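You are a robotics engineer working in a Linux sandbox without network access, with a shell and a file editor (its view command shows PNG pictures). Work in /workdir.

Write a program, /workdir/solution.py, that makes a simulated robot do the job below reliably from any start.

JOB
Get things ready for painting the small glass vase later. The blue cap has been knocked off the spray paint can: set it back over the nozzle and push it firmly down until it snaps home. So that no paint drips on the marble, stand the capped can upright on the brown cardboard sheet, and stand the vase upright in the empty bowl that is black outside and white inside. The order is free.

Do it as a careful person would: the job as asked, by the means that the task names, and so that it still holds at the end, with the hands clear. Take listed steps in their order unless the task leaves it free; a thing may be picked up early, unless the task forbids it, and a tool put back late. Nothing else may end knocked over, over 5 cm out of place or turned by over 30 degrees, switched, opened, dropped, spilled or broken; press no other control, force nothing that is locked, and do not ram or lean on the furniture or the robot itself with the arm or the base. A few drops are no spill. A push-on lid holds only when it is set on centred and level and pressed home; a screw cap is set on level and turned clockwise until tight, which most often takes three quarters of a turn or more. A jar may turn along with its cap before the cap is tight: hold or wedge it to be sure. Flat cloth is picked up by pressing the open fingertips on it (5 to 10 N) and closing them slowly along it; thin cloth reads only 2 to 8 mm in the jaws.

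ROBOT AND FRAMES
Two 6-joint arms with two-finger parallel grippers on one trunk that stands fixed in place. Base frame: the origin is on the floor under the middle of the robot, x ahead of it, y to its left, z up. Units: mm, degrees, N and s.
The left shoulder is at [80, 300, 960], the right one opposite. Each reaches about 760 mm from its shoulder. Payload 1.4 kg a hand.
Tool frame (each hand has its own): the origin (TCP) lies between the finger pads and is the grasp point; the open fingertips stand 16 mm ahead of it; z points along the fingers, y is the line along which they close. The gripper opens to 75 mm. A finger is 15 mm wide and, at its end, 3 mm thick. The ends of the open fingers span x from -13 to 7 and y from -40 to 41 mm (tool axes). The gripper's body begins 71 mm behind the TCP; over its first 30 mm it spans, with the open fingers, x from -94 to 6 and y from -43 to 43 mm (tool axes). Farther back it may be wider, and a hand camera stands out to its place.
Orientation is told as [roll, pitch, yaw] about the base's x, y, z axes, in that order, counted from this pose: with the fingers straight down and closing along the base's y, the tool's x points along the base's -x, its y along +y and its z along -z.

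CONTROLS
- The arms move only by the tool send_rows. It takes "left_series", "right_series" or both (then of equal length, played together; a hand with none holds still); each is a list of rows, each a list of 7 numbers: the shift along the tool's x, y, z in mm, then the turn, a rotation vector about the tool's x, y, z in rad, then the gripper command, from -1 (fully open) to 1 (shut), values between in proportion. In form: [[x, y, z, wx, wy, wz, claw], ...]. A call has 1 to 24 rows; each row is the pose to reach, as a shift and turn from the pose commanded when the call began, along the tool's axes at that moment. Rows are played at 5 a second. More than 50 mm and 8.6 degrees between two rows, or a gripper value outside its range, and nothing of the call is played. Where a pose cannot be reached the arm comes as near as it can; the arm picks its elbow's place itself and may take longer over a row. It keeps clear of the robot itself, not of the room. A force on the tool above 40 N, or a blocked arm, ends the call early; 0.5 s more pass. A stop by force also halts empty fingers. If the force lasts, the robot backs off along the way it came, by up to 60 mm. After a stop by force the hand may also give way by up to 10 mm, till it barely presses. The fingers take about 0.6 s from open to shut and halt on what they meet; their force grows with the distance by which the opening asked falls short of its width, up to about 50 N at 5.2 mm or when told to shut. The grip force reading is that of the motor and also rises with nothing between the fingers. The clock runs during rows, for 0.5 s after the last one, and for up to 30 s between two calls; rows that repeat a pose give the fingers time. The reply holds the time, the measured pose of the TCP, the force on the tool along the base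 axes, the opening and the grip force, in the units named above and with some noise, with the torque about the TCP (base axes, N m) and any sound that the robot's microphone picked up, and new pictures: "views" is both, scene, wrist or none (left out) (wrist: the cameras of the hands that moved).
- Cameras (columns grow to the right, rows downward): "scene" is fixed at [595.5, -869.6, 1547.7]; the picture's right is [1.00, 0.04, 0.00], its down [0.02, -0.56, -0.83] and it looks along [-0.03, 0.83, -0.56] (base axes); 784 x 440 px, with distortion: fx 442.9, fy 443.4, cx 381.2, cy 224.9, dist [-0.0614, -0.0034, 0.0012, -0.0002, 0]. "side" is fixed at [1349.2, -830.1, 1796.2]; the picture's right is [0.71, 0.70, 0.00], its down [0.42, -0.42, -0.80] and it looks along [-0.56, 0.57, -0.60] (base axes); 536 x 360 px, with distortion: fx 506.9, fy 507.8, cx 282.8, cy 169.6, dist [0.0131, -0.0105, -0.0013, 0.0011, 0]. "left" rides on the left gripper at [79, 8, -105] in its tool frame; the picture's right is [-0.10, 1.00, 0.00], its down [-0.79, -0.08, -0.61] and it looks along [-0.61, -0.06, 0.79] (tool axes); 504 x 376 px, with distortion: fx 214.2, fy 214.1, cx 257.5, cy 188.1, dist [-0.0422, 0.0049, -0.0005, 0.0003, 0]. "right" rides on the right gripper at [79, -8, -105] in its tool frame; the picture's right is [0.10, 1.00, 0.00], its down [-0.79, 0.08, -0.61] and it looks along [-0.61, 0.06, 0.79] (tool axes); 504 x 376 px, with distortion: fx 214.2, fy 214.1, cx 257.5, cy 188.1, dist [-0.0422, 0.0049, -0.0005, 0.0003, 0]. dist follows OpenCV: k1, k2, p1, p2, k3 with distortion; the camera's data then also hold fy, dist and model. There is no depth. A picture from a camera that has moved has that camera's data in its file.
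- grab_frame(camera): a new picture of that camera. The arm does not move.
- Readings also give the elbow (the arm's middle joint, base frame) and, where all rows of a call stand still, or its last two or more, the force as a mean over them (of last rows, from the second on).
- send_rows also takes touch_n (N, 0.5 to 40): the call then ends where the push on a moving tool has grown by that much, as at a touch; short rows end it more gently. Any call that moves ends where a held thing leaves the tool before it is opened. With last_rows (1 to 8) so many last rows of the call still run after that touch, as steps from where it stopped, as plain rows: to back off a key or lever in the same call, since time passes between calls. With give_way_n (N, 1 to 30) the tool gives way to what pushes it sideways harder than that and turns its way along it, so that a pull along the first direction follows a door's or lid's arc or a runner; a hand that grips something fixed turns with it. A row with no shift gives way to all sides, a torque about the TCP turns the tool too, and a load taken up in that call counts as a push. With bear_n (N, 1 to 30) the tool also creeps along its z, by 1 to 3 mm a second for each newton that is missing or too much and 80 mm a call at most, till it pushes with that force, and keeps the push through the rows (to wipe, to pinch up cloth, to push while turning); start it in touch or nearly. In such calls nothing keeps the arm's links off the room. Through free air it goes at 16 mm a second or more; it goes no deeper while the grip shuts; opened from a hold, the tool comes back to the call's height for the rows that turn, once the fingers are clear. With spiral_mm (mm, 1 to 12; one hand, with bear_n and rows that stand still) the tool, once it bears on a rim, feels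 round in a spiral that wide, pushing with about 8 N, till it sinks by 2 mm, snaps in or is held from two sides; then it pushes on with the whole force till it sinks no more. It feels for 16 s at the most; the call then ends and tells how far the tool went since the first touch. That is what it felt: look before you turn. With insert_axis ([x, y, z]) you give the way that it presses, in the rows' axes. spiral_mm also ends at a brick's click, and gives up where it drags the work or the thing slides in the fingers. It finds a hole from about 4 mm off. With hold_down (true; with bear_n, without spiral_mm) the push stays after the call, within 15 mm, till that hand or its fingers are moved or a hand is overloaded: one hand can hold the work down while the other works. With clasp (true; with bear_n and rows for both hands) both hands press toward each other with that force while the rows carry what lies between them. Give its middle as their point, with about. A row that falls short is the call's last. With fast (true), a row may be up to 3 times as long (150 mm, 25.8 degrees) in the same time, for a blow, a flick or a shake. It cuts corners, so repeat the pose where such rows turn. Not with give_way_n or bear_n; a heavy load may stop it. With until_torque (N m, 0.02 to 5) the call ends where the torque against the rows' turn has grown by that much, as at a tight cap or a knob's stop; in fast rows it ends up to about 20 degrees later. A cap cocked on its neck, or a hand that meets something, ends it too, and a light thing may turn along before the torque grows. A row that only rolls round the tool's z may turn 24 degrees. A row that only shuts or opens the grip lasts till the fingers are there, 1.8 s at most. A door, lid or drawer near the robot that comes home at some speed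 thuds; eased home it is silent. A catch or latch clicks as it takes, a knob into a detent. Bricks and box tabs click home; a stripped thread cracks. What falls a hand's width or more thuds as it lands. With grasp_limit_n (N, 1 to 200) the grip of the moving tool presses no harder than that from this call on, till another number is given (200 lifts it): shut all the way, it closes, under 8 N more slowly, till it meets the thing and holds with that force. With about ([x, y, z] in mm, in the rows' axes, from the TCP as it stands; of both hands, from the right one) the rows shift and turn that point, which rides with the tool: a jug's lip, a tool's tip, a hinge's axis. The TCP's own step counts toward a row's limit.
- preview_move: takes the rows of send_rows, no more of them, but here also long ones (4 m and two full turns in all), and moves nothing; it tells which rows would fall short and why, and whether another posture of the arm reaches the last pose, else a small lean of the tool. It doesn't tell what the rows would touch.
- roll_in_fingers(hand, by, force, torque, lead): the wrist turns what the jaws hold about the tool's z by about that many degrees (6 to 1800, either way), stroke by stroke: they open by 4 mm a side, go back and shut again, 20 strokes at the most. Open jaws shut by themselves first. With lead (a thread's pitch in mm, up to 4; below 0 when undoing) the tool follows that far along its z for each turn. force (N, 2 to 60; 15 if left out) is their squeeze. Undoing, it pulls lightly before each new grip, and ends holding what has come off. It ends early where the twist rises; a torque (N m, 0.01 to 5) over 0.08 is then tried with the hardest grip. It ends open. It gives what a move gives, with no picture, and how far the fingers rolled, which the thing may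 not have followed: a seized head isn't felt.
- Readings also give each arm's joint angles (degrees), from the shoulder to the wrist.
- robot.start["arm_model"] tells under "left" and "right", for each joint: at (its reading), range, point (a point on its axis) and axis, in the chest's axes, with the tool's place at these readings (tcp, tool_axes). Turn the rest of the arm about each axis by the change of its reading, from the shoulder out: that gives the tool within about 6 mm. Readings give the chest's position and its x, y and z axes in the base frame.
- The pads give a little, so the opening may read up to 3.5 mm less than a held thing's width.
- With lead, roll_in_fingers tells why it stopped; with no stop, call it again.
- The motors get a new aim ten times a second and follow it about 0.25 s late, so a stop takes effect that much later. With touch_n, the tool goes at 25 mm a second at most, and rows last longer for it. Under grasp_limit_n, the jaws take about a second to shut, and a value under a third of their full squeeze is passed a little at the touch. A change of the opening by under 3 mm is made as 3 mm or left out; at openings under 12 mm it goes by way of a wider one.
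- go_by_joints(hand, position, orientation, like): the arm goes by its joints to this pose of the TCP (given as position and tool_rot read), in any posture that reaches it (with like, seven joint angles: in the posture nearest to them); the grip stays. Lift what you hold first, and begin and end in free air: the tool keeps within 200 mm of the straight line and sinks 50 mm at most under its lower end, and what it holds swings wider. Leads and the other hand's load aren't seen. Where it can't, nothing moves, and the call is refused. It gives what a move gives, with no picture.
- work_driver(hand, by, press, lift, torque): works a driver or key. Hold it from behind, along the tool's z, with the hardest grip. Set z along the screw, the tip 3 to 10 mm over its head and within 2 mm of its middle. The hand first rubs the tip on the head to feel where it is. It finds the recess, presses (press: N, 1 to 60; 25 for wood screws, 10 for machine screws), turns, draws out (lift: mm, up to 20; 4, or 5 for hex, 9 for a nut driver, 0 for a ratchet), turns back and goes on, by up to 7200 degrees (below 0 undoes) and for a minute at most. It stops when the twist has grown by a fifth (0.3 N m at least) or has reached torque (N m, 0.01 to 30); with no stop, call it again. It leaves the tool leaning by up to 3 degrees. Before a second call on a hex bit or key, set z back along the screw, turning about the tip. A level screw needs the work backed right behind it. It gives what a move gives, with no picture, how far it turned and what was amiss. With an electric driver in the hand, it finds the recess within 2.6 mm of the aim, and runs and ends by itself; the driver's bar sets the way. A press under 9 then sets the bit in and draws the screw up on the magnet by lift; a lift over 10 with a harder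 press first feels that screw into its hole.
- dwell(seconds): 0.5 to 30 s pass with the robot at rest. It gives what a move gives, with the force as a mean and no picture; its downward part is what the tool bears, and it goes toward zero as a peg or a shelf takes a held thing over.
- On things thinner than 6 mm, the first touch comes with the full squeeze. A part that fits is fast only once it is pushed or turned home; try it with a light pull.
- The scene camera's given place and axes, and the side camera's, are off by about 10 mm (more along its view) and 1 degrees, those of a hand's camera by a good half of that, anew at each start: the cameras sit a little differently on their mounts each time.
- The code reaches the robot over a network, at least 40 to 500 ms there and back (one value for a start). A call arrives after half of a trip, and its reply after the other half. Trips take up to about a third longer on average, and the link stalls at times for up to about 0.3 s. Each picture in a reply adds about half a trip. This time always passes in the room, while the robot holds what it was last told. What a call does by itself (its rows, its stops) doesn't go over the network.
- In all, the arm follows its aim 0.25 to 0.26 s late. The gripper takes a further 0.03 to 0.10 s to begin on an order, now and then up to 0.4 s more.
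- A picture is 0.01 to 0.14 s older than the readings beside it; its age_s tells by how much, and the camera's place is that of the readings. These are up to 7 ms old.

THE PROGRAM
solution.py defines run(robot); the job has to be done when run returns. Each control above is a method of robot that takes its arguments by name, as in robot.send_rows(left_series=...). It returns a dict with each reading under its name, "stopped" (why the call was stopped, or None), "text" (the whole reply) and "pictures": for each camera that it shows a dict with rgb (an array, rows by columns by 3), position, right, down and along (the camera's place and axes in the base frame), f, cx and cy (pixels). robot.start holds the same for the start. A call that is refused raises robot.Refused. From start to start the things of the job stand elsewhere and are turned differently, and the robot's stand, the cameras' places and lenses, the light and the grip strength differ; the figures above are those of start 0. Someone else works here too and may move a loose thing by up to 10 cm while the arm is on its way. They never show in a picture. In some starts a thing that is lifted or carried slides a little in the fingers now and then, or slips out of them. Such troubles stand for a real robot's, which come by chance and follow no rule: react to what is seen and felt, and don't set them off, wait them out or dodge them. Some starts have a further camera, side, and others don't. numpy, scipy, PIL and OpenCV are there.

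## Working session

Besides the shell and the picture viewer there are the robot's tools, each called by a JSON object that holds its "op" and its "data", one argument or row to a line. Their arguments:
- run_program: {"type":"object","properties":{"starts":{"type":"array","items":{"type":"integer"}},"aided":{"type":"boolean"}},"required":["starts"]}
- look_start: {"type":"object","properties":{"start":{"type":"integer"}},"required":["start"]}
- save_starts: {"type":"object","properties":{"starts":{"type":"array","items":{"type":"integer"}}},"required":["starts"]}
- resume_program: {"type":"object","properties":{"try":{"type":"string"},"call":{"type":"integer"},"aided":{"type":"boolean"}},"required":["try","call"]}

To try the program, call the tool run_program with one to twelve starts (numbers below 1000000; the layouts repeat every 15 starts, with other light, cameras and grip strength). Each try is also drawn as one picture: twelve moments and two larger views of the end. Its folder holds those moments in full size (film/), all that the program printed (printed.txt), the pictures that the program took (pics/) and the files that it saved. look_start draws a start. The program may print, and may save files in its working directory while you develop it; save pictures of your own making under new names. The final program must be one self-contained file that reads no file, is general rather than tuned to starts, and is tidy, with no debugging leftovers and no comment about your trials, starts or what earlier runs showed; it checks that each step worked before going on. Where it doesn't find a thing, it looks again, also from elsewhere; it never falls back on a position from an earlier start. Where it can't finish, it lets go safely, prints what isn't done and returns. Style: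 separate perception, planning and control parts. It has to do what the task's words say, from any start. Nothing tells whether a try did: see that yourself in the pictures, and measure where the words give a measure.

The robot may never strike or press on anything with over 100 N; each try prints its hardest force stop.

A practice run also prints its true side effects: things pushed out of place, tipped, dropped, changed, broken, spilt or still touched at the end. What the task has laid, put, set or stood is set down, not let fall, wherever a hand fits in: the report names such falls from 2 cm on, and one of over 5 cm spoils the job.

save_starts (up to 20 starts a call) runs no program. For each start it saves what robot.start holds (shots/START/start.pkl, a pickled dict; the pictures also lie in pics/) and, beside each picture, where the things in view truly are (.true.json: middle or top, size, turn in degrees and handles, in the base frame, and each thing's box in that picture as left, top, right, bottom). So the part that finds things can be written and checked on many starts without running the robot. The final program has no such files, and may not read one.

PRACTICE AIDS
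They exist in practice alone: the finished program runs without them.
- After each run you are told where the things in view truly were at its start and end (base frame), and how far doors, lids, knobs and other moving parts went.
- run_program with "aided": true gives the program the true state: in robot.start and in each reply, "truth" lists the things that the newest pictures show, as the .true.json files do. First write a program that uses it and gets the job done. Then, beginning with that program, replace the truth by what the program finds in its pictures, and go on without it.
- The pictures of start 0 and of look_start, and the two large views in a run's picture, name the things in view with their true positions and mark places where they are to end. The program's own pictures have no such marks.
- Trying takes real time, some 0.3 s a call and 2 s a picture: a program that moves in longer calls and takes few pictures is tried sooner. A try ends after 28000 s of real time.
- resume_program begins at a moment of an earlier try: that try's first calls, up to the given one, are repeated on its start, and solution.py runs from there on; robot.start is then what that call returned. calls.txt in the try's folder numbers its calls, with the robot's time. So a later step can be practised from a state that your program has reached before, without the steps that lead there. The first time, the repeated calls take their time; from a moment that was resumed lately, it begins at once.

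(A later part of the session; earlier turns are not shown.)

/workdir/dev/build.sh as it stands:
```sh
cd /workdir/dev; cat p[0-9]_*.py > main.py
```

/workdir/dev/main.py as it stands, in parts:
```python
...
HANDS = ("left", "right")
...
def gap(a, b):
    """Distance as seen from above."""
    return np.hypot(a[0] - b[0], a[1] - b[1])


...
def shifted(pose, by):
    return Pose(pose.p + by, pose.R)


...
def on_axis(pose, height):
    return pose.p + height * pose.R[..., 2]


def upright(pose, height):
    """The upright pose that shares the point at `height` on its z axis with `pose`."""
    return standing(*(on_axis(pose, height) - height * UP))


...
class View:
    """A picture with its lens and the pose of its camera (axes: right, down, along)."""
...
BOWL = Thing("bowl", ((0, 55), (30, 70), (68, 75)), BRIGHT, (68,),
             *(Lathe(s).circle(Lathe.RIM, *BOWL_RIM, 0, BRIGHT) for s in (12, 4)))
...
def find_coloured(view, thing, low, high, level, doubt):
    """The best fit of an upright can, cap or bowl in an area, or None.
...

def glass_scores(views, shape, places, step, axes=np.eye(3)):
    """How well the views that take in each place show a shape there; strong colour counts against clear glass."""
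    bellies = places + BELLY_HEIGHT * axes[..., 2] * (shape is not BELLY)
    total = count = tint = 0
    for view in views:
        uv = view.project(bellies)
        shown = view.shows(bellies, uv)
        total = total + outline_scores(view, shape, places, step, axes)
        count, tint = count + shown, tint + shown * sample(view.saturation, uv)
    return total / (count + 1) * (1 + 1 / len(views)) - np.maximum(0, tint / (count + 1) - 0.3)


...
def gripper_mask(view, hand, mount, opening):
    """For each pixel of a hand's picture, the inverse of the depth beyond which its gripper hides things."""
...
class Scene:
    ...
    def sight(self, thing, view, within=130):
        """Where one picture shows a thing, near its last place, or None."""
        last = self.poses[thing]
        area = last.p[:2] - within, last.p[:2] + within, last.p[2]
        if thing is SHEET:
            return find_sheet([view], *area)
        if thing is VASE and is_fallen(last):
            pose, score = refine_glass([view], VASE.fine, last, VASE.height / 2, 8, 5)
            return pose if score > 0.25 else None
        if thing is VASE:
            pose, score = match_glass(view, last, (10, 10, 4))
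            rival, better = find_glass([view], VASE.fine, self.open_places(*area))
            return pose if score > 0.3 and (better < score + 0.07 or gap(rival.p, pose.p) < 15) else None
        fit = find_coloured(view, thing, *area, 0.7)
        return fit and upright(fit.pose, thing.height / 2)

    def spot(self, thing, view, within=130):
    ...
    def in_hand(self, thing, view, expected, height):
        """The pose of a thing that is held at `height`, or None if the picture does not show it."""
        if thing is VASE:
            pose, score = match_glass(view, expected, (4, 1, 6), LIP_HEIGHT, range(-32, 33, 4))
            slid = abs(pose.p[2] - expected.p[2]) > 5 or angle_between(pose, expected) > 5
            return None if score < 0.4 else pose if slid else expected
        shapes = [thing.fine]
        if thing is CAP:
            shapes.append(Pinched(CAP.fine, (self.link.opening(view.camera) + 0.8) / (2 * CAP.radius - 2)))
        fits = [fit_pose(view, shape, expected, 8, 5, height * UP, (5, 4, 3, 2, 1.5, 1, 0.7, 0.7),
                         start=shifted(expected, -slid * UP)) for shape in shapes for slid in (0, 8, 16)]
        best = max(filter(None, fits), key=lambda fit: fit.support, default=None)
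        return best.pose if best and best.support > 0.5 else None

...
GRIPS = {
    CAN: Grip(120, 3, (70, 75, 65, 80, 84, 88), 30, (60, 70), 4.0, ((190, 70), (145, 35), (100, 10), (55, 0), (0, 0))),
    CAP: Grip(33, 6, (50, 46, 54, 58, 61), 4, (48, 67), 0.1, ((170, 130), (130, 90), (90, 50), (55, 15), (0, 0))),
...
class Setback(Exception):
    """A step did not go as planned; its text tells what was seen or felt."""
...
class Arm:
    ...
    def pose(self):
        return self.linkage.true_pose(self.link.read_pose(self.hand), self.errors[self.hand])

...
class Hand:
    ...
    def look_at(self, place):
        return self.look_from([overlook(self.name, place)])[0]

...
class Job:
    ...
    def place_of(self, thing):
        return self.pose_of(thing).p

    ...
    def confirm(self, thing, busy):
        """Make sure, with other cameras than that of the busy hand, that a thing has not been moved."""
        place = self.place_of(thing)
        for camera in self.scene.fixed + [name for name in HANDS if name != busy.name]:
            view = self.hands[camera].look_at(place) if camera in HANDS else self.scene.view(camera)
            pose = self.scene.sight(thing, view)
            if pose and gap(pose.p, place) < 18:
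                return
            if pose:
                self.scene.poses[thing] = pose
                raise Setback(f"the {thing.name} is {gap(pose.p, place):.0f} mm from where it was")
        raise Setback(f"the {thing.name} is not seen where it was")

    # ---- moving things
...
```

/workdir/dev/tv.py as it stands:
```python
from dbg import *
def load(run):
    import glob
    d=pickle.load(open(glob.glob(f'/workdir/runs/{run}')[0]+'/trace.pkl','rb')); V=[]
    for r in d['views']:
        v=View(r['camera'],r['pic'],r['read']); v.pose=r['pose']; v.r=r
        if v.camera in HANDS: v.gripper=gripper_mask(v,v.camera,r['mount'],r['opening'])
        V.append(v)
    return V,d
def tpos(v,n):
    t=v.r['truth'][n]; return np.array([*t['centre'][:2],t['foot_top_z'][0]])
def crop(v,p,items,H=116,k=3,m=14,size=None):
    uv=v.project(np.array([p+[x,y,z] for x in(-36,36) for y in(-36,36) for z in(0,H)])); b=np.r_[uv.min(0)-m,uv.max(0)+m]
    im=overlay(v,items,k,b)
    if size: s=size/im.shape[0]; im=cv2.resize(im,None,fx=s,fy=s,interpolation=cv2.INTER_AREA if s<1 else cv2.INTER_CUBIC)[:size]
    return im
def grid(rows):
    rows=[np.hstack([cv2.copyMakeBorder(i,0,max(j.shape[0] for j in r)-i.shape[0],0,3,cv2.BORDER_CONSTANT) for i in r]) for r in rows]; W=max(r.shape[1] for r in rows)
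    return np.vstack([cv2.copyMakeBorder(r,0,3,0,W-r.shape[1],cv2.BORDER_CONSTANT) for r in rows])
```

```bash
cd /workdir/dev; cat dbg.py | head -40; cat > c4.py <<'E'
from tv import *
V,d=load('037_start45')
rows=[]
ims=[]
for i in (38,57,93,94,55,64):
    v=V[i]; last=v.r['poses']['bowl']
    f=find_coloured(v,BOWL,last.p[:2]-130,last.p[:2]+130,last.p[2],0.7)
    print(i,v.camera,v.pose.p.round(),last.p.round(1),f.pose.p.round(1),round(f.support,2))
    ims.append(crop(v,np.array([775,230,906.]),[(BOWL.fine,f.pose)],H=70,k=4,m=26,size=300))
cv2.imwrite('o.png',grid([ims[:3],ims[3:]]))
E
python3 c4.py
```

```text
import sys; sys.path.insert(0,'/workdir/dev')
import pickle,json,glob,time
from main import *
np.set_printoptions(precision=1,suppress=True,linewidth=160)
N={'can':'spray paint can','cap':'lid','bowl':'cereal bowl','vase':'bud vase','sheet':'scrap cardboard sheet'}
def readpose(d,h): return Pose(np.array(d[h+'_position']),euler('xyz',d[h+'_tool_rot'])@FINGERS_DOWN)
def overlay(view,items,k=3,box=None):
    """items: (shape,pose,fit or None)"""
    im=cv2.resize(view.rgb.astype(np.uint8),None,fx=k,fy=k,interpolation=cv2.INTER_CUBIC)
    for shape,pose,fit in items:
        L,_,_,seen=shape.outline((view.pose.p-pose.p)@pose.R)
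        for u,v in view.project(L[seen]@pose.R.T+pose.p): cv2.circle(im,(int((u+.5)*k),int((v+.5)*k)),1,(255,0,0),-1)
        if fit:
            for u,v in view.project(fit.points@pose.R.T+pose.p): cv2.circle(im,(int((u+.5)*k),int((v+.5)*k)),1,(0,255,0),-1)
    if box is not None:
        b=np.clip(np.array(box)*k,0,None).astype(int); im=im[b[1]:b[3],b[0]:b[2]]
    return np.ascontiguousarray((im[::-1,::-1] if view.camera in HANDS else im)[...,::-1])
38 left [ 236.  297. 1154.] [771.9 231.  906.2] [772.4 230.6 904.9] 1.0Traceback (most recent call last):
  File "/workdir/dev/c4.py", line 9, in <module>
    ims.append(crop(v,np.array([775,230,906.]),[(BOWL.fine,f.pose)],H=70,k=4,m=26,size=300))
               ~~~~^^^^^^^^^^^^^^^^^^^^^^^^^^^^^^^^^^^^^^^^^^^^^^^^^^^^^^^^^^^^^^^^^^^^^^^^
  File "/workdir/dev/tv.py", line 14, in crop
    im=overlay(v,items,k,b)
  File "/workdir/dev/dbg.py", line 10, in overlay
    for shape,pose,fit in items:
        ^^^^^^^^^^^^^^
ValueError: not enough values to unpack (expected 3, got 2)
```

View /workdir/dev/o.png

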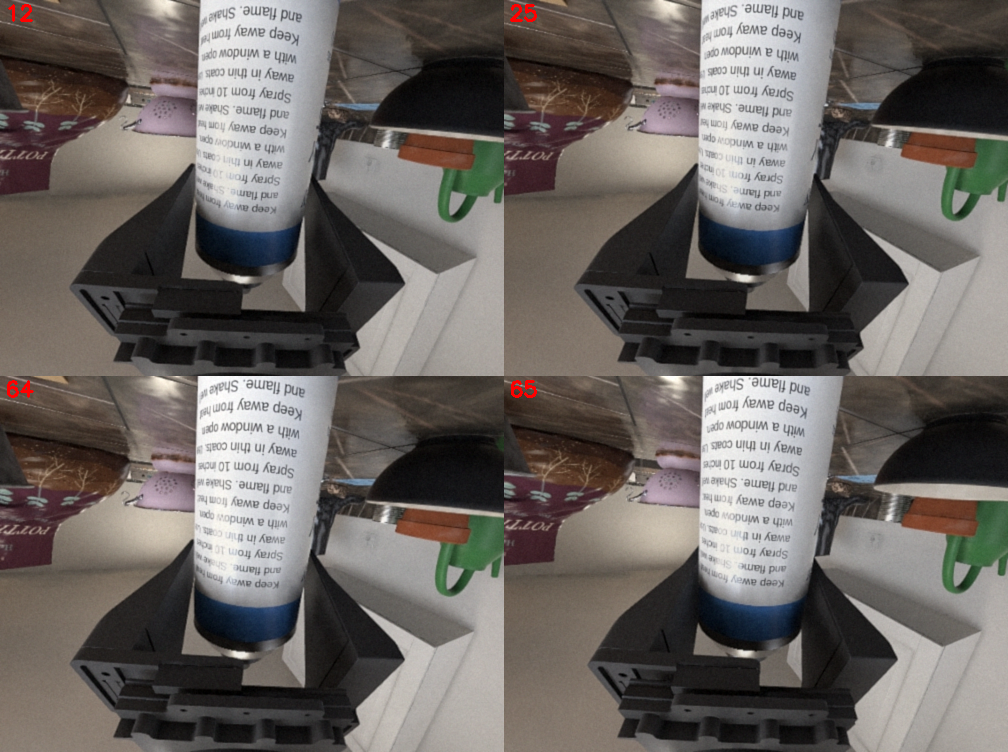

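```bash
cd /workdir/dev; sed -i 's/\[(BOWL.fine,f.pose)\]/[(BOWL.fine,f.pose,f)]/' c4.py; python3 c4.py
```

```text
38 left [ 236.  297. 1154.] [771.9 231.  906.2] [772.4 230.6 904.9] 1.0
57 left [ 234.  305. 1155.] [790.3 262.9 884.8] [781.7 229.6 902.1] 1.0
93 left [ 234.  307. 1154.] [795.7 271.  879.2] [821.6 217.5 889.2] 0.7
94 left [ 234.  295. 1154.] [820.6 217.8 889.2] [779.  229.9 902.7] 1.0
55 scene [  70. -962. 1813.] [772.3 230.7 904.9] [790.4 263.3 884.8] 0.66
64 scene [  70. -962. 1813.] [781.3 229.7 902.1] [794.4 269.6 880.6] 0.72
```

View /workdir/dev/o.png

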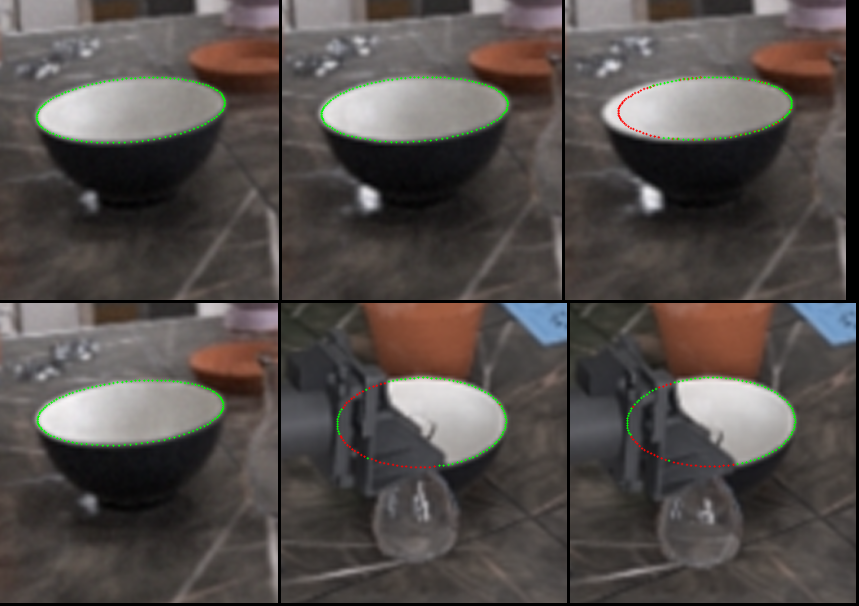

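```bash
cd /workdir/dev; mkdir -p old5; cp p*_*.py main.py old5/; python3 - <<'E'
import re
def sub(f,a,b):
    s=open(f).read(); assert s.count(a)==1,(f,a,s.count(a)); open(f,'w').write(s.replace(a,b))
sub('p2_scene.py','''        area = last.p[:2] - within, last.p[:2] + within, last.p[2]
''','''        area = last.p[:2] - within, last.p[:2] + within, self.level if thing is BOWL else last.p[2]
''')
sub('p2_scene.py','''        return fit and upright(fit.pose, thing.height / 2)
''','''        pose = fit and upright(fit.pose, thing.height / 2)
        return on_level(view, pose, thing.height, area[2]) if pose and view.camera in self.fixed else pose
''')
sub('p2_scene.py','for slid in (0, 8, 16)]','for slid in (0, 8, 16, 24)]')
sub('p1_see.py','''def glass_scores(''','''def on_level(view, pose, height, level):
    """The pose, slid along the line of sight to its point at `height` till it stands on a level."""
    ray = on_axis(pose, height) - view.pose.p
    return shifted(pose, ray * (level - pose.p[2]) / ray[2])


def glass_scores(''')
sub('p5_job.py','''        place = self.place_of(thing)
        for camera in self.scene.fixed + [name for name in HANDS if name != busy.name]:
            view = self.hands[camera].look_at(place) if camera in HANDS else self.scene.view(camera)
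            pose = self.scene.sight(thing, view)
            if pose and gap(pose.p, place) < 18:
                return
            if pose:
                self.scene.poses[thing] = pose
                raise Setback(f"the {thing.name} is {gap(pose.p, place):.0f} mm from where it was")
        raise Setback(f"the {thing.name} is not seen where it was")
''','''        place, seen = self.place_of(thing), None
        for camera in self.scene.fixed + [name for name in HANDS if name != busy.name]:
            view = self.hands[camera].look_at(place) if camera in HANDS else self.scene.view(camera)
            seen = self.scene.sight(thing, view) or seen
            if seen and gap(seen.p, place) < 18:
                return
        self.scene.poses[thing] = seen or self.scene.poses[thing]
        raise Setback(f"the {thing.name} is not seen where it was")
''')
E
sh build.sh; cat > c5.py <<'E'
from tv import *
import re
for f in sorted(glob.glob('/workdir/runs/03[147]_*/trace.txt')):
    run=f.split('/')[3]; L=open(f).read().split('\n'); ids=[]; on=False
    for l in L:
        if l.startswith(' confirm'): on=True; continue
        m=re.match(r'\s+v(\d+) (\w\w) sight bowl',l)
        if on and m: ids.append(int(m[1]))
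        else: on=False
    d=pickle.load(open(f.replace('.txt','.pkl'),'rb')); out=[]
    for i in ids[:5]:
        r=d['views'][i]; v=View(r['camera'],r['pic'],r['read']); v.pose=r['pose']
        if v.camera in HANDS: v.gripper=gripper_mask(v,v.camera,r['mount'],r['opening'])
        last=r['poses']['bowl']
        fit=find_coloured(v,BOWL,last.p[:2]-130,last.p[:2]+130,r['level'],0.7)
        if not fit: out.append(v.camera[:2]+' none'); continue
        p=upright(fit.pose,34); q=on_level(v,p,68,r['level'])
        out.append('%s %.2f %.0f>%.0f'%(v.camera[:2],fit.support,gap(p.p,last.p),gap(q.p,last.p)))
    print(run,' | '.join(out))
E
python3 c5.py
```

```text
031_start27 sc 0.84 5>1
031_start28 sc 0.66 1>2
031_start29 sc 0.84 6>4
031_start30 sc 0.84 4>4
031_start31 sc 0.84 7>2
031_start32 sc 0.97 1>1
031_start33 sc 0.86 3>3
031_start34 sc 0.86 1>1
031_start35 sc 0.80 2>3
031_start36 sc 0.89 2>2
031_start37 sc 0.91 2>2
031_start38 sc none | si 0.85 3>3
034_start1 sc 1.00 2>1 | sc 0.82 3>1
034_start22 sc 1.00 2>2 | sc 0.98 2>2
034_start33 sc 1.00 5>5 | sc 0.78 14>14
034_start39 sc 0.96 4>5 | sc 0.65 8>6
034_start4 sc 1.00 1>2 | sc 0.86 6>6
034_start40 
034_start41 
034_start5 sc 0.82 2>3 | sc none | si 0.82 12>12
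037_start33 sc 1.00 2>1 | sc 0.80 2>1
037_start40 sc 1.00 4>1 | sc 0.88 1>1
037_start41 sc 1.00 4>1 | sc 0.90 3>1
037_start42 sc none | si 1.00 3>1 | sc none | si 0.95 2>1
037_start43 sc 1.00 2>1 | sc 0.94 1>1
037_start44 sc 1.00 1>1 | sc 0.80 0>1
037_start45 sc 0.66 36>2 | sc 0.72 37>9 | sc 0.78 38>10 | sc 0.73 33>10 | sc 0.77 38>10
037_start46 sc 1.00 2>2 | sc 0.75 1>2
037_start47 sc 1.00 2>1 | sc 0.93 2>1
037_start48 sc 0.66 4>3 | sc 0.60 11>3
037_start49 sc 0.89 13>1 | sc 0.95 0>0
037_start50 sc 0.85 3>3 | sc none | si 0.87 5>2
```

```bash
cd /workdir/dev; sed -i 's/(70, 75, 65, 80, 84, 88), 30,/(70, 75, 65, 80, 84, 88), 45,/' p3_plan.py; sh build.sh; grep -n "CAN: Grip" main.py; cp trace.py ../solution.py
```

```text
958:    CAN: Grip(120, 3, (70, 75, 65, 80, 84, 88), 45, (60, 70), 4.0, ((190, 70), (145, 35), (100, 10), (55, 0), (0, 0))),
```

{"op": "run_program", "data": {
  "starts": [42,45,35],
  "aided": true
}}

```text
start 42: the program ran to its end; ended at 366 s after 208 calls; force stops 0; side effects: none; picture: runs/038_start42/film.png
truly, at the start (base frame, mm): spray paint can middle [596.0, -76.0, 998.0], turned -160.0 degrees; spray card top [545.0, -345.0, 913.0], turned 0.0 degrees; bud vase middle [437.0, 223.0, 968.0], turned -169.0 degrees; cereal bowl middle [617.0, 157.0, 944.0], turned 51.0 degrees; scrap cardboard sheet middle [545.0, -345.0, 912.0], turned 0.0 degrees; lid middle [470.0, -20.0, 933.0], turned -90.0 degrees; spray button middle [596.0, -76.0, 1096.0], slid to -0.0 (shut 0.0, open 3.0); left pot cupboard door middle [402.0, 381.0, 484.0], turned to 0.0 degrees (shut 0.0, open 108.0); clay plant pot middle [730.0, 400.0, 969.0], turned -90.0 degrees
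truly, at the end (base frame, mm): spray paint can middle [545.0, -343.0, 1002.0], turned 171.0 degrees; spray card top [545.0, -345.0, 913.0], turned 0.0 degrees; bud vase middle [617.0, 151.0, 976.0], turned -165.0 degrees; cereal bowl middle [617.0, 157.0, 944.0], turned 51.0 degrees; lid middle [545.0, -343.0, 1091.0], turned -134.0 degrees; scrap cardboard sheet middle [545.0, -345.0, 912.0], turned 0.0 degrees; clay plant pot middle [730.0, 400.0, 969.0], turned -90.0 degrees
truly, parts that move: spray button slides from 0 (shut) to 3 (open) mm: -0 at the start, -0 to -0 on the way, -0 at the end; left pot cupboard door turns from 0 (shut) to 108 (open) degrees: 0 at the start, 0 to 0 on the way, 0 at the end; top tool unit drawer slides from 0 (shut) to 475 (open) mm: 0 at the start, 0 to 0 on the way, 0 at the end; kitchen scale tare button slides from 0 (shut) to 2 (open) mm: -0 at the start, -0 to -0 on the way, -0 at the end
>> 130 ['heard: snap']
Done.

start 45: the program ran to its end; ended at 318 s after 204 calls; force stops 0; side effects: none; picture: runs/038_start45/film.png
truly, at the start (base frame, mm): spray paint can middle [724.0, -92.0, 998.0], turned 108.0 degrees; spray card top [655.0, -349.0, 913.0], turned -175.0 degrees; bud vase middle [530.0, 47.0, 968.0], turned 87.0 degrees; cereal bowl middle [770.0, 229.0, 944.0], turned 3.0 degrees; scrap cardboard sheet middle [655.0, -349.0, 912.0], turned -175.0 degrees; lid middle [620.0, -20.0, 933.0], turned -90.0 degrees; left pot cupboard door middle [552.0, 381.0, 484.0], turned to 0.0 degrees (shut 0.0, open 108.0); spray button middle [724.0, -92.0, 1096.0], slid to -0.0 (shut 0.0, open 3.0)
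truly, at the end (base frame, mm): spray paint can middle [616.0, -349.0, 1002.0], turned 86.0 degrees; spray card top [655.0, -349.0, 913.0], turned -175.0 degrees; bud vase middle [768.0, 221.0, 976.0], turned 109.0 degrees; cereal bowl middle [770.0, 229.0, 944.0], turned 3.0 degrees; lid middle [616.0, -349.0, 1091.0], turned -134.0 degrees; scrap cardboard sheet middle [655.0, -349.0, 912.0], turned -175.0 degrees
truly, parts that move: left pot cupboard door turns from 0 (shut) to 108 (open) degrees: 0 at the start, 0 to 0 on the way, 0 at the end; spray button slides from 0 (shut) to 3 (open) mm: -0 at the start, -0 to -0 on the way, -0 at the end; top tool unit drawer slides from 0 (shut) to 475 (open) mm: 0 at the start, 0 to 0 on the way, 0 at the end; kitchen scale tare button slides from 0 (shut) to 2 (open) mm: -0 at the start, -0 to -0 on the way, -0 at the end
>> 129 ['heard: snap']
Done.

start 35: the program ran to its end; ended at 294 s after 205 calls; force stops 0; side effects: none; picture: runs/038_start35/film.png
truly, at the start (base frame, mm): spray paint can middle [505.0, -114.0, 998.0], turned -135.0 degrees; spray card top [645.0, -345.0, 913.0], turned 0.0 degrees; bud vase middle [520.0, 191.0, 968.0], turned -61.0 degrees; cereal bowl middle [671.0, 164.0, 944.0], turned -83.0 degrees; scrap cardboard sheet middle [645.0, -345.0, 912.0], turned 0.0 degrees; spray button middle [505.0, -114.0, 1096.0], slid to -0.0 (shut 0.0, open 3.0); lid middle [570.0, -20.0, 933.0], turned -90.0 degrees; top tool unit drawer middle [699.0, -567.0, 771.0], slid to 0.0 (shut 0.0, open 475.0); left pot cupboard door middle [502.0, 381.0, 484.0], turned to 0.0 degrees (shut 0.0, open 108.0); potting scoop middle [600.0, -700.0, 931.0], turned 0.0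 degrees
truly, at the end (base frame, mm): spray paint can middle [614.0, -340.0, 1002.0], turned -161.0 degrees; spray card top [645.0, -345.0, 913.0], turned 0.0 degrees; bud vase middle [667.0, 159.0, 976.0], turned -60.0 degrees; cereal bowl middle [671.0, 164.0, 944.0], turned -83.0 degrees; lid middle [614.0, -340.0, 1091.0], turned -116.0 degrees; scrap cardboard sheet middle [645.0, -345.0, 912.0], turned 0.0 degrees
truly, parts that move: spray button slides from 0 (shut) to 3 (open) mm: -0 at the start, -0 to -0 on the way, -0 at the end; top tool unit drawer slides from 0 (shut) to 475 (open) mm: 0 at the start, 0 to 0 on the way, 0 at the end; left pot cupboard door turns from 0 (shut) to 108 (open) degrees: 0 at the start, 0 to 0 on the way, 0 at the end; kitchen scale tare button slides from 0 (shut) to 2 (open) mm: -0 at the start, -0 to -0 on the way, -0 at the end
>> 130 ['heard: snap']
Done.
```

```bash
cd /workdir/dev; cat sl.py; python3 sl.py 2>&1 | cut -c1-170
```

```text
import pickle,glob,sys,numpy as np
for f in sorted(glob.glob('/workdir/runs/*/trace.pkl')):
    run=f.split('/')[3]
    if len(sys.argv)>1 and run[:3] not in sys.argv[1:]: continue
    if 'left the tool' not in open(f.replace('pkl','txt')).read(): continue
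    C=pickle.load(open(f,'rb'))['calls']
    for i,c in enumerate(C):
        r=c[2]
        if 'left the tool' in (r.get('stopped') or ''):
            h='left' if 'left hand' in r['stopped'] else 'right'
            prev=[x[2] for x in C[:i] if 'time' in x[2]][-1]
            p=np.array(prev[h+'_position'])
            ts=[t for t in prev.get('truth',[]) if t['name'] in('lid','bud vase','spray paint can')]
            if not ts: print(run,i+1,'?'); continue
            t0=min(ts,key=lambda t:np.linalg.norm(np.array(t['centre'])-p))
            aft=[[(np.array(t['centre']).astype(int).tolist(),t['tilt']) for t in x[2].get('truth',[]) if t['name']==t0['name']] for x in C[i:i+6] if 'time' in x[2]]
            print(run,i+1,t0['name'],'tcp',p.round().astype(int),'->',np.round(r[h+'_position']).astype(int),'rot',np.round(r[h+'_tool_rot']).astype(int),'o',prev[h+'_opening'],r[h+'_opening'],'\n    was',np.array(t0['centre']).astype(int),t0['tilt'],'then',[a[0] for a in aft if a][:5:2])
016_start1 367 bud vase tcp [ 498   74 1030] -> [ 500   73 1093] rot [  3 -77 -54] o 37.7 7.0 
    was [488  81 998] 0 then [([487, 79, 968], 0), ([487, 79, 968], 0), ([487, 79, 968], 0)]
016_start1 550 bud vase tcp [ 491   61 1028] -> [ 494   60 1094] rot [  3 -76 -53] o 37.2 5.2 
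    was [482  69 998] 1 then [([553, -59, 940], 100), ([561, -102, 940], 100), ([561, -102, 940], 100)]
019_start1 217 bud vase tcp [ 493   71 1036] -> [ 582   90 1094] rot [  0 -76 -21] o 37.7 23.1 
    was [ 486   72 1003] 1 then [([673, 191, 940], 100), ([665, 208, 940], 100), ([665, 208, 940], 100)]
019_start1 219 lid tcp [ 582   90 1093] -> [ 582   90 1093] rot [  0 -76 -21] o 0.0 0.0 
    was [570 -20 933] 0 then [([570, -20, 933], 0), ([570, -20, 933], 0), ([570, -20, 933], 0)]
019_start5 211 bud vase tcp [ 523  190 1032] -> [ 524  191 1093] rot [ -6 -67  -9] o 37.7 14.8 
    was [516 191 997] 1 then [([599, 298, 940], 100), ([591, 320, 940], 100), ([591, 320, 940], 100)]
024_start22 96 lid tcp [ 522 -306 1129] -> [ 553 -306 1127] rot [  4 -50  -6] o 62.7 42.4 
    was [ 510 -305 1144] 0 then []
024_start22 236 bud vase tcp [551 223 993] -> [ 555  222 1038] rot [  2 -70 -12] o 37.2 20.2 
    was [534 221 968] 1 then [([543, 221, 968], 0), ([543, 221, 968], 0), ([543, 221, 968], 0)]
024_start22 292 bud vase tcp [ 560  220 1027] -> [ 600  256 1079] rot [  1 -69  -7] o 37.2 13.8 
    was [ 544  221 1003] 1 then [([647, 168, 940], 100), ([647, 168, 940], 100), ([647, 168, 940], 100)]
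028_start4 128 bud vase tcp [ 625   66 1051] -> [ 627   65 1165] rot [ -6 -72 -16] o 37.4 9.6 
    was [622  71 995] 0 then [([717, -9, 940], 100), ([717, -9, 940], 100), ([717, -9, 940], 100)]
029_start10 187 bud vase tcp [502  64 988] -> [ 511   76 1053] rot [-26 -67  90] o 37.8 8.4 
    was [499  97 953] 75 then [([511, 97, 968], 0), ([511, 96, 968], 0), ([511, 96, 968], 0)]
029_start2 126 bud vase tcp [608 326 935] -> [609 325 963] rot [ -8 -29  51] o 39.7 11.0 
    was [590 277 939] 100 then [([594, 277, 939], 100), ([594, 277, 939], 100), ([594, 277, 939], 100)]
029_start2 185 bud vase tcp [575 300 982] -> [561 271 983] rot [  0 -25  48] o 36.7 5.6 
    was [552 251 956] 70 then [([564, 232, 940], 100), ([564, 232, 940], 100), ([564, 232, 940], 100)]
029_start2 250 bud vase tcp [572 282 963] -> [570 263 974] rot [ -5 -25  60] o 36.4 23.4 
    was [561 229 947] 83 then [([568, 208, 944], 91), ([569, 215, 940], 100), ([569, 215, 940], 100)]
029_start2 321 bud vase tcp [566 207 980] -> [565 207 971] rot [  5 -27 -78] o 36.9 6.0 
    was [564 149 957] 69 then [([556, 154, 940], 100), ([556, 154, 940], 100), ([556, 154, 940], 100)]
029_start2 551 bud vase tcp [523  97 997] -> [ 531   92 1065] rot [  8 -67 -56] o 38.9 26.2 
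    was [553  62 963] 54 then [([508, 96, 968], 0), ([508, 96, 968], 0), ([508, 96, 968], 0)]
030_start12 194 bud vase tcp [554 369 982] -> [556 367 996] rot [ -6 -24  73] o 39.2 13.7 
    was [561 345 966] 41 then [([605, 435, 940], 100), ([605, 435, 940], 100), ([605, 435, 940], 100)]
030_start12 368 bud vase tcp [ 538  312 1021] -> [ 540  313 1026] rot [  0 -27  48] o 37.8 21.8 
    was [520 315 965] 43 then [([582, 343, 940], 100), ([582, 343, 940], 100), ([582, 343, 940], 100)]
030_start2 158 bud vase tcp [ 582  317 1004] -> [ 579  292 1033] rot [-21 -11 100] o 37.4 36.5 
    was [579 272 963] 54 then [([567, 340, 941], 100), ([557, 347, 940], 100), ([557, 347, 940], 100)]
030_start2 243 bud vase tcp [ 567  375 1029] -> [ 573  344 1054] rot [-23 -18  98] o 38.5 24.8 
    was [568 358 971] 20 then [([569, 380, 968], 0), ([569, 380, 968], 0), ([569, 380, 968], 0)]
030_start7 205 bud vase tcp [ 548  444 1017] -> [ 552  414 1028] rot [-11 -31  83] o 39.0 37.5 
    was [534 415 968] 36 then [([537, 400, 971], 19), ([538, 401, 971], 19), ([528, 310, 996], 20)]
031_start27 86 lid tcp [476 -12 951] -> [476 -13 978] rot [ -1 -52  35] o 60.0 45.5 
    was [470 -19 933] 0 then [([462, -22, 933], 0), ([461, -30, 933], 0), ([461, -29, 933], 0)]
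031_start33 53 spray paint can tcp [ 624 -171 1059] -> [ 631 -234 1110] rot [ -4 -80  10] o 65.5 24.3 
    was [ 623 -171 1017] 1 then [([624, -208, 1004], 13), ([624, -210, 1004], 14), ([622, -187, 999], 0)]
031_start33 102 lid tcp [624 -66 974] -> [ 624  -68 1104] rot [ -2 -60  12] o 60.2 30.4 
    was [620 -70 955] 1 then [([786, -229, 935], 4), ([786, -229, 935], 4), ([786, -229, 935], 4)]
031_start35 54 spray paint can tcp [ 511 -114 1023] -> [ 519 -111 1090] rot [ -9 -75  32] o 65.3 55.4 
    was [ 505 -114  999] 0 then [([504, -117, 999], 0), ([504, -116, 999], 0), ([504, -117, 998], 0)]
034_start33 298 bud vase tcp [ 579   99 1029] -> [ 676  164 1043] rot [ 36 -82 -56] o 38.2 10.7 
    was [567 100 999] 1 then [([644, 152, 968], 0), ([644, 152, 968], 0), ([644, 152, 968], 0)]
037_start42 50 spray paint can tcp [ 598  -75 1036] -> [ 603  -72 1111] rot [ -4 -79  26] o 65.3 20.7 
    was [596 -76 998] 0 then [([592, -78, 999], 0), ([592, -78, 999], 0), ([592, -78, 998], 0)]
037_start42 97 spray paint can tcp [ 594  -74 1038] -> [ 602  -72 1110] rot [ -3 -79  25] o 65.3 30.3 
    was [592 -78 999] 0 then [([590, -79, 998], 0), ([590, -79, 999], 0), ([590, -79, 998], 0)]
037_start42 146 spray paint can tcp [ 592  -76 1037] -> [ 599  -74 1110] rot [ -3 -79  25] o 65.3 36.0 
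    was [590 -79 999] 0 then [([589, -80, 998], 0), ([589, -80, 999], 0), ([589, -80, 998], 0)]
037_start42 197 spray paint can tcp [ 590  -78 1036] -> [ 597  -76 1105] rot [ -3 -78  26] o 65.3 40.5 
    was [589 -80 998] 0 then [([588, -80, 998], 0), ([588, -80, 999], 0), ([587, -80, 998], 0)]
037_start48 165 bud vase tcp [575 101 997] -> [ 579  100 1038] rot [ 24 -79 -47] o 38.3 27.7 
    was [564 101 968] 0 then [([570, 100, 968], 0), ([570, 100, 968], 0), ([570, 100, 968], 0)]
```

```bash
cd /workdir/dev; sed -i 's/(70, 75, 65, 80, 84, 88), 45,/(70, 75, 65, 80, 84, 88), 42,/' p3_plan.py; sh build.sh; cp main.py ../solution.py
```

```text
(no output)
```

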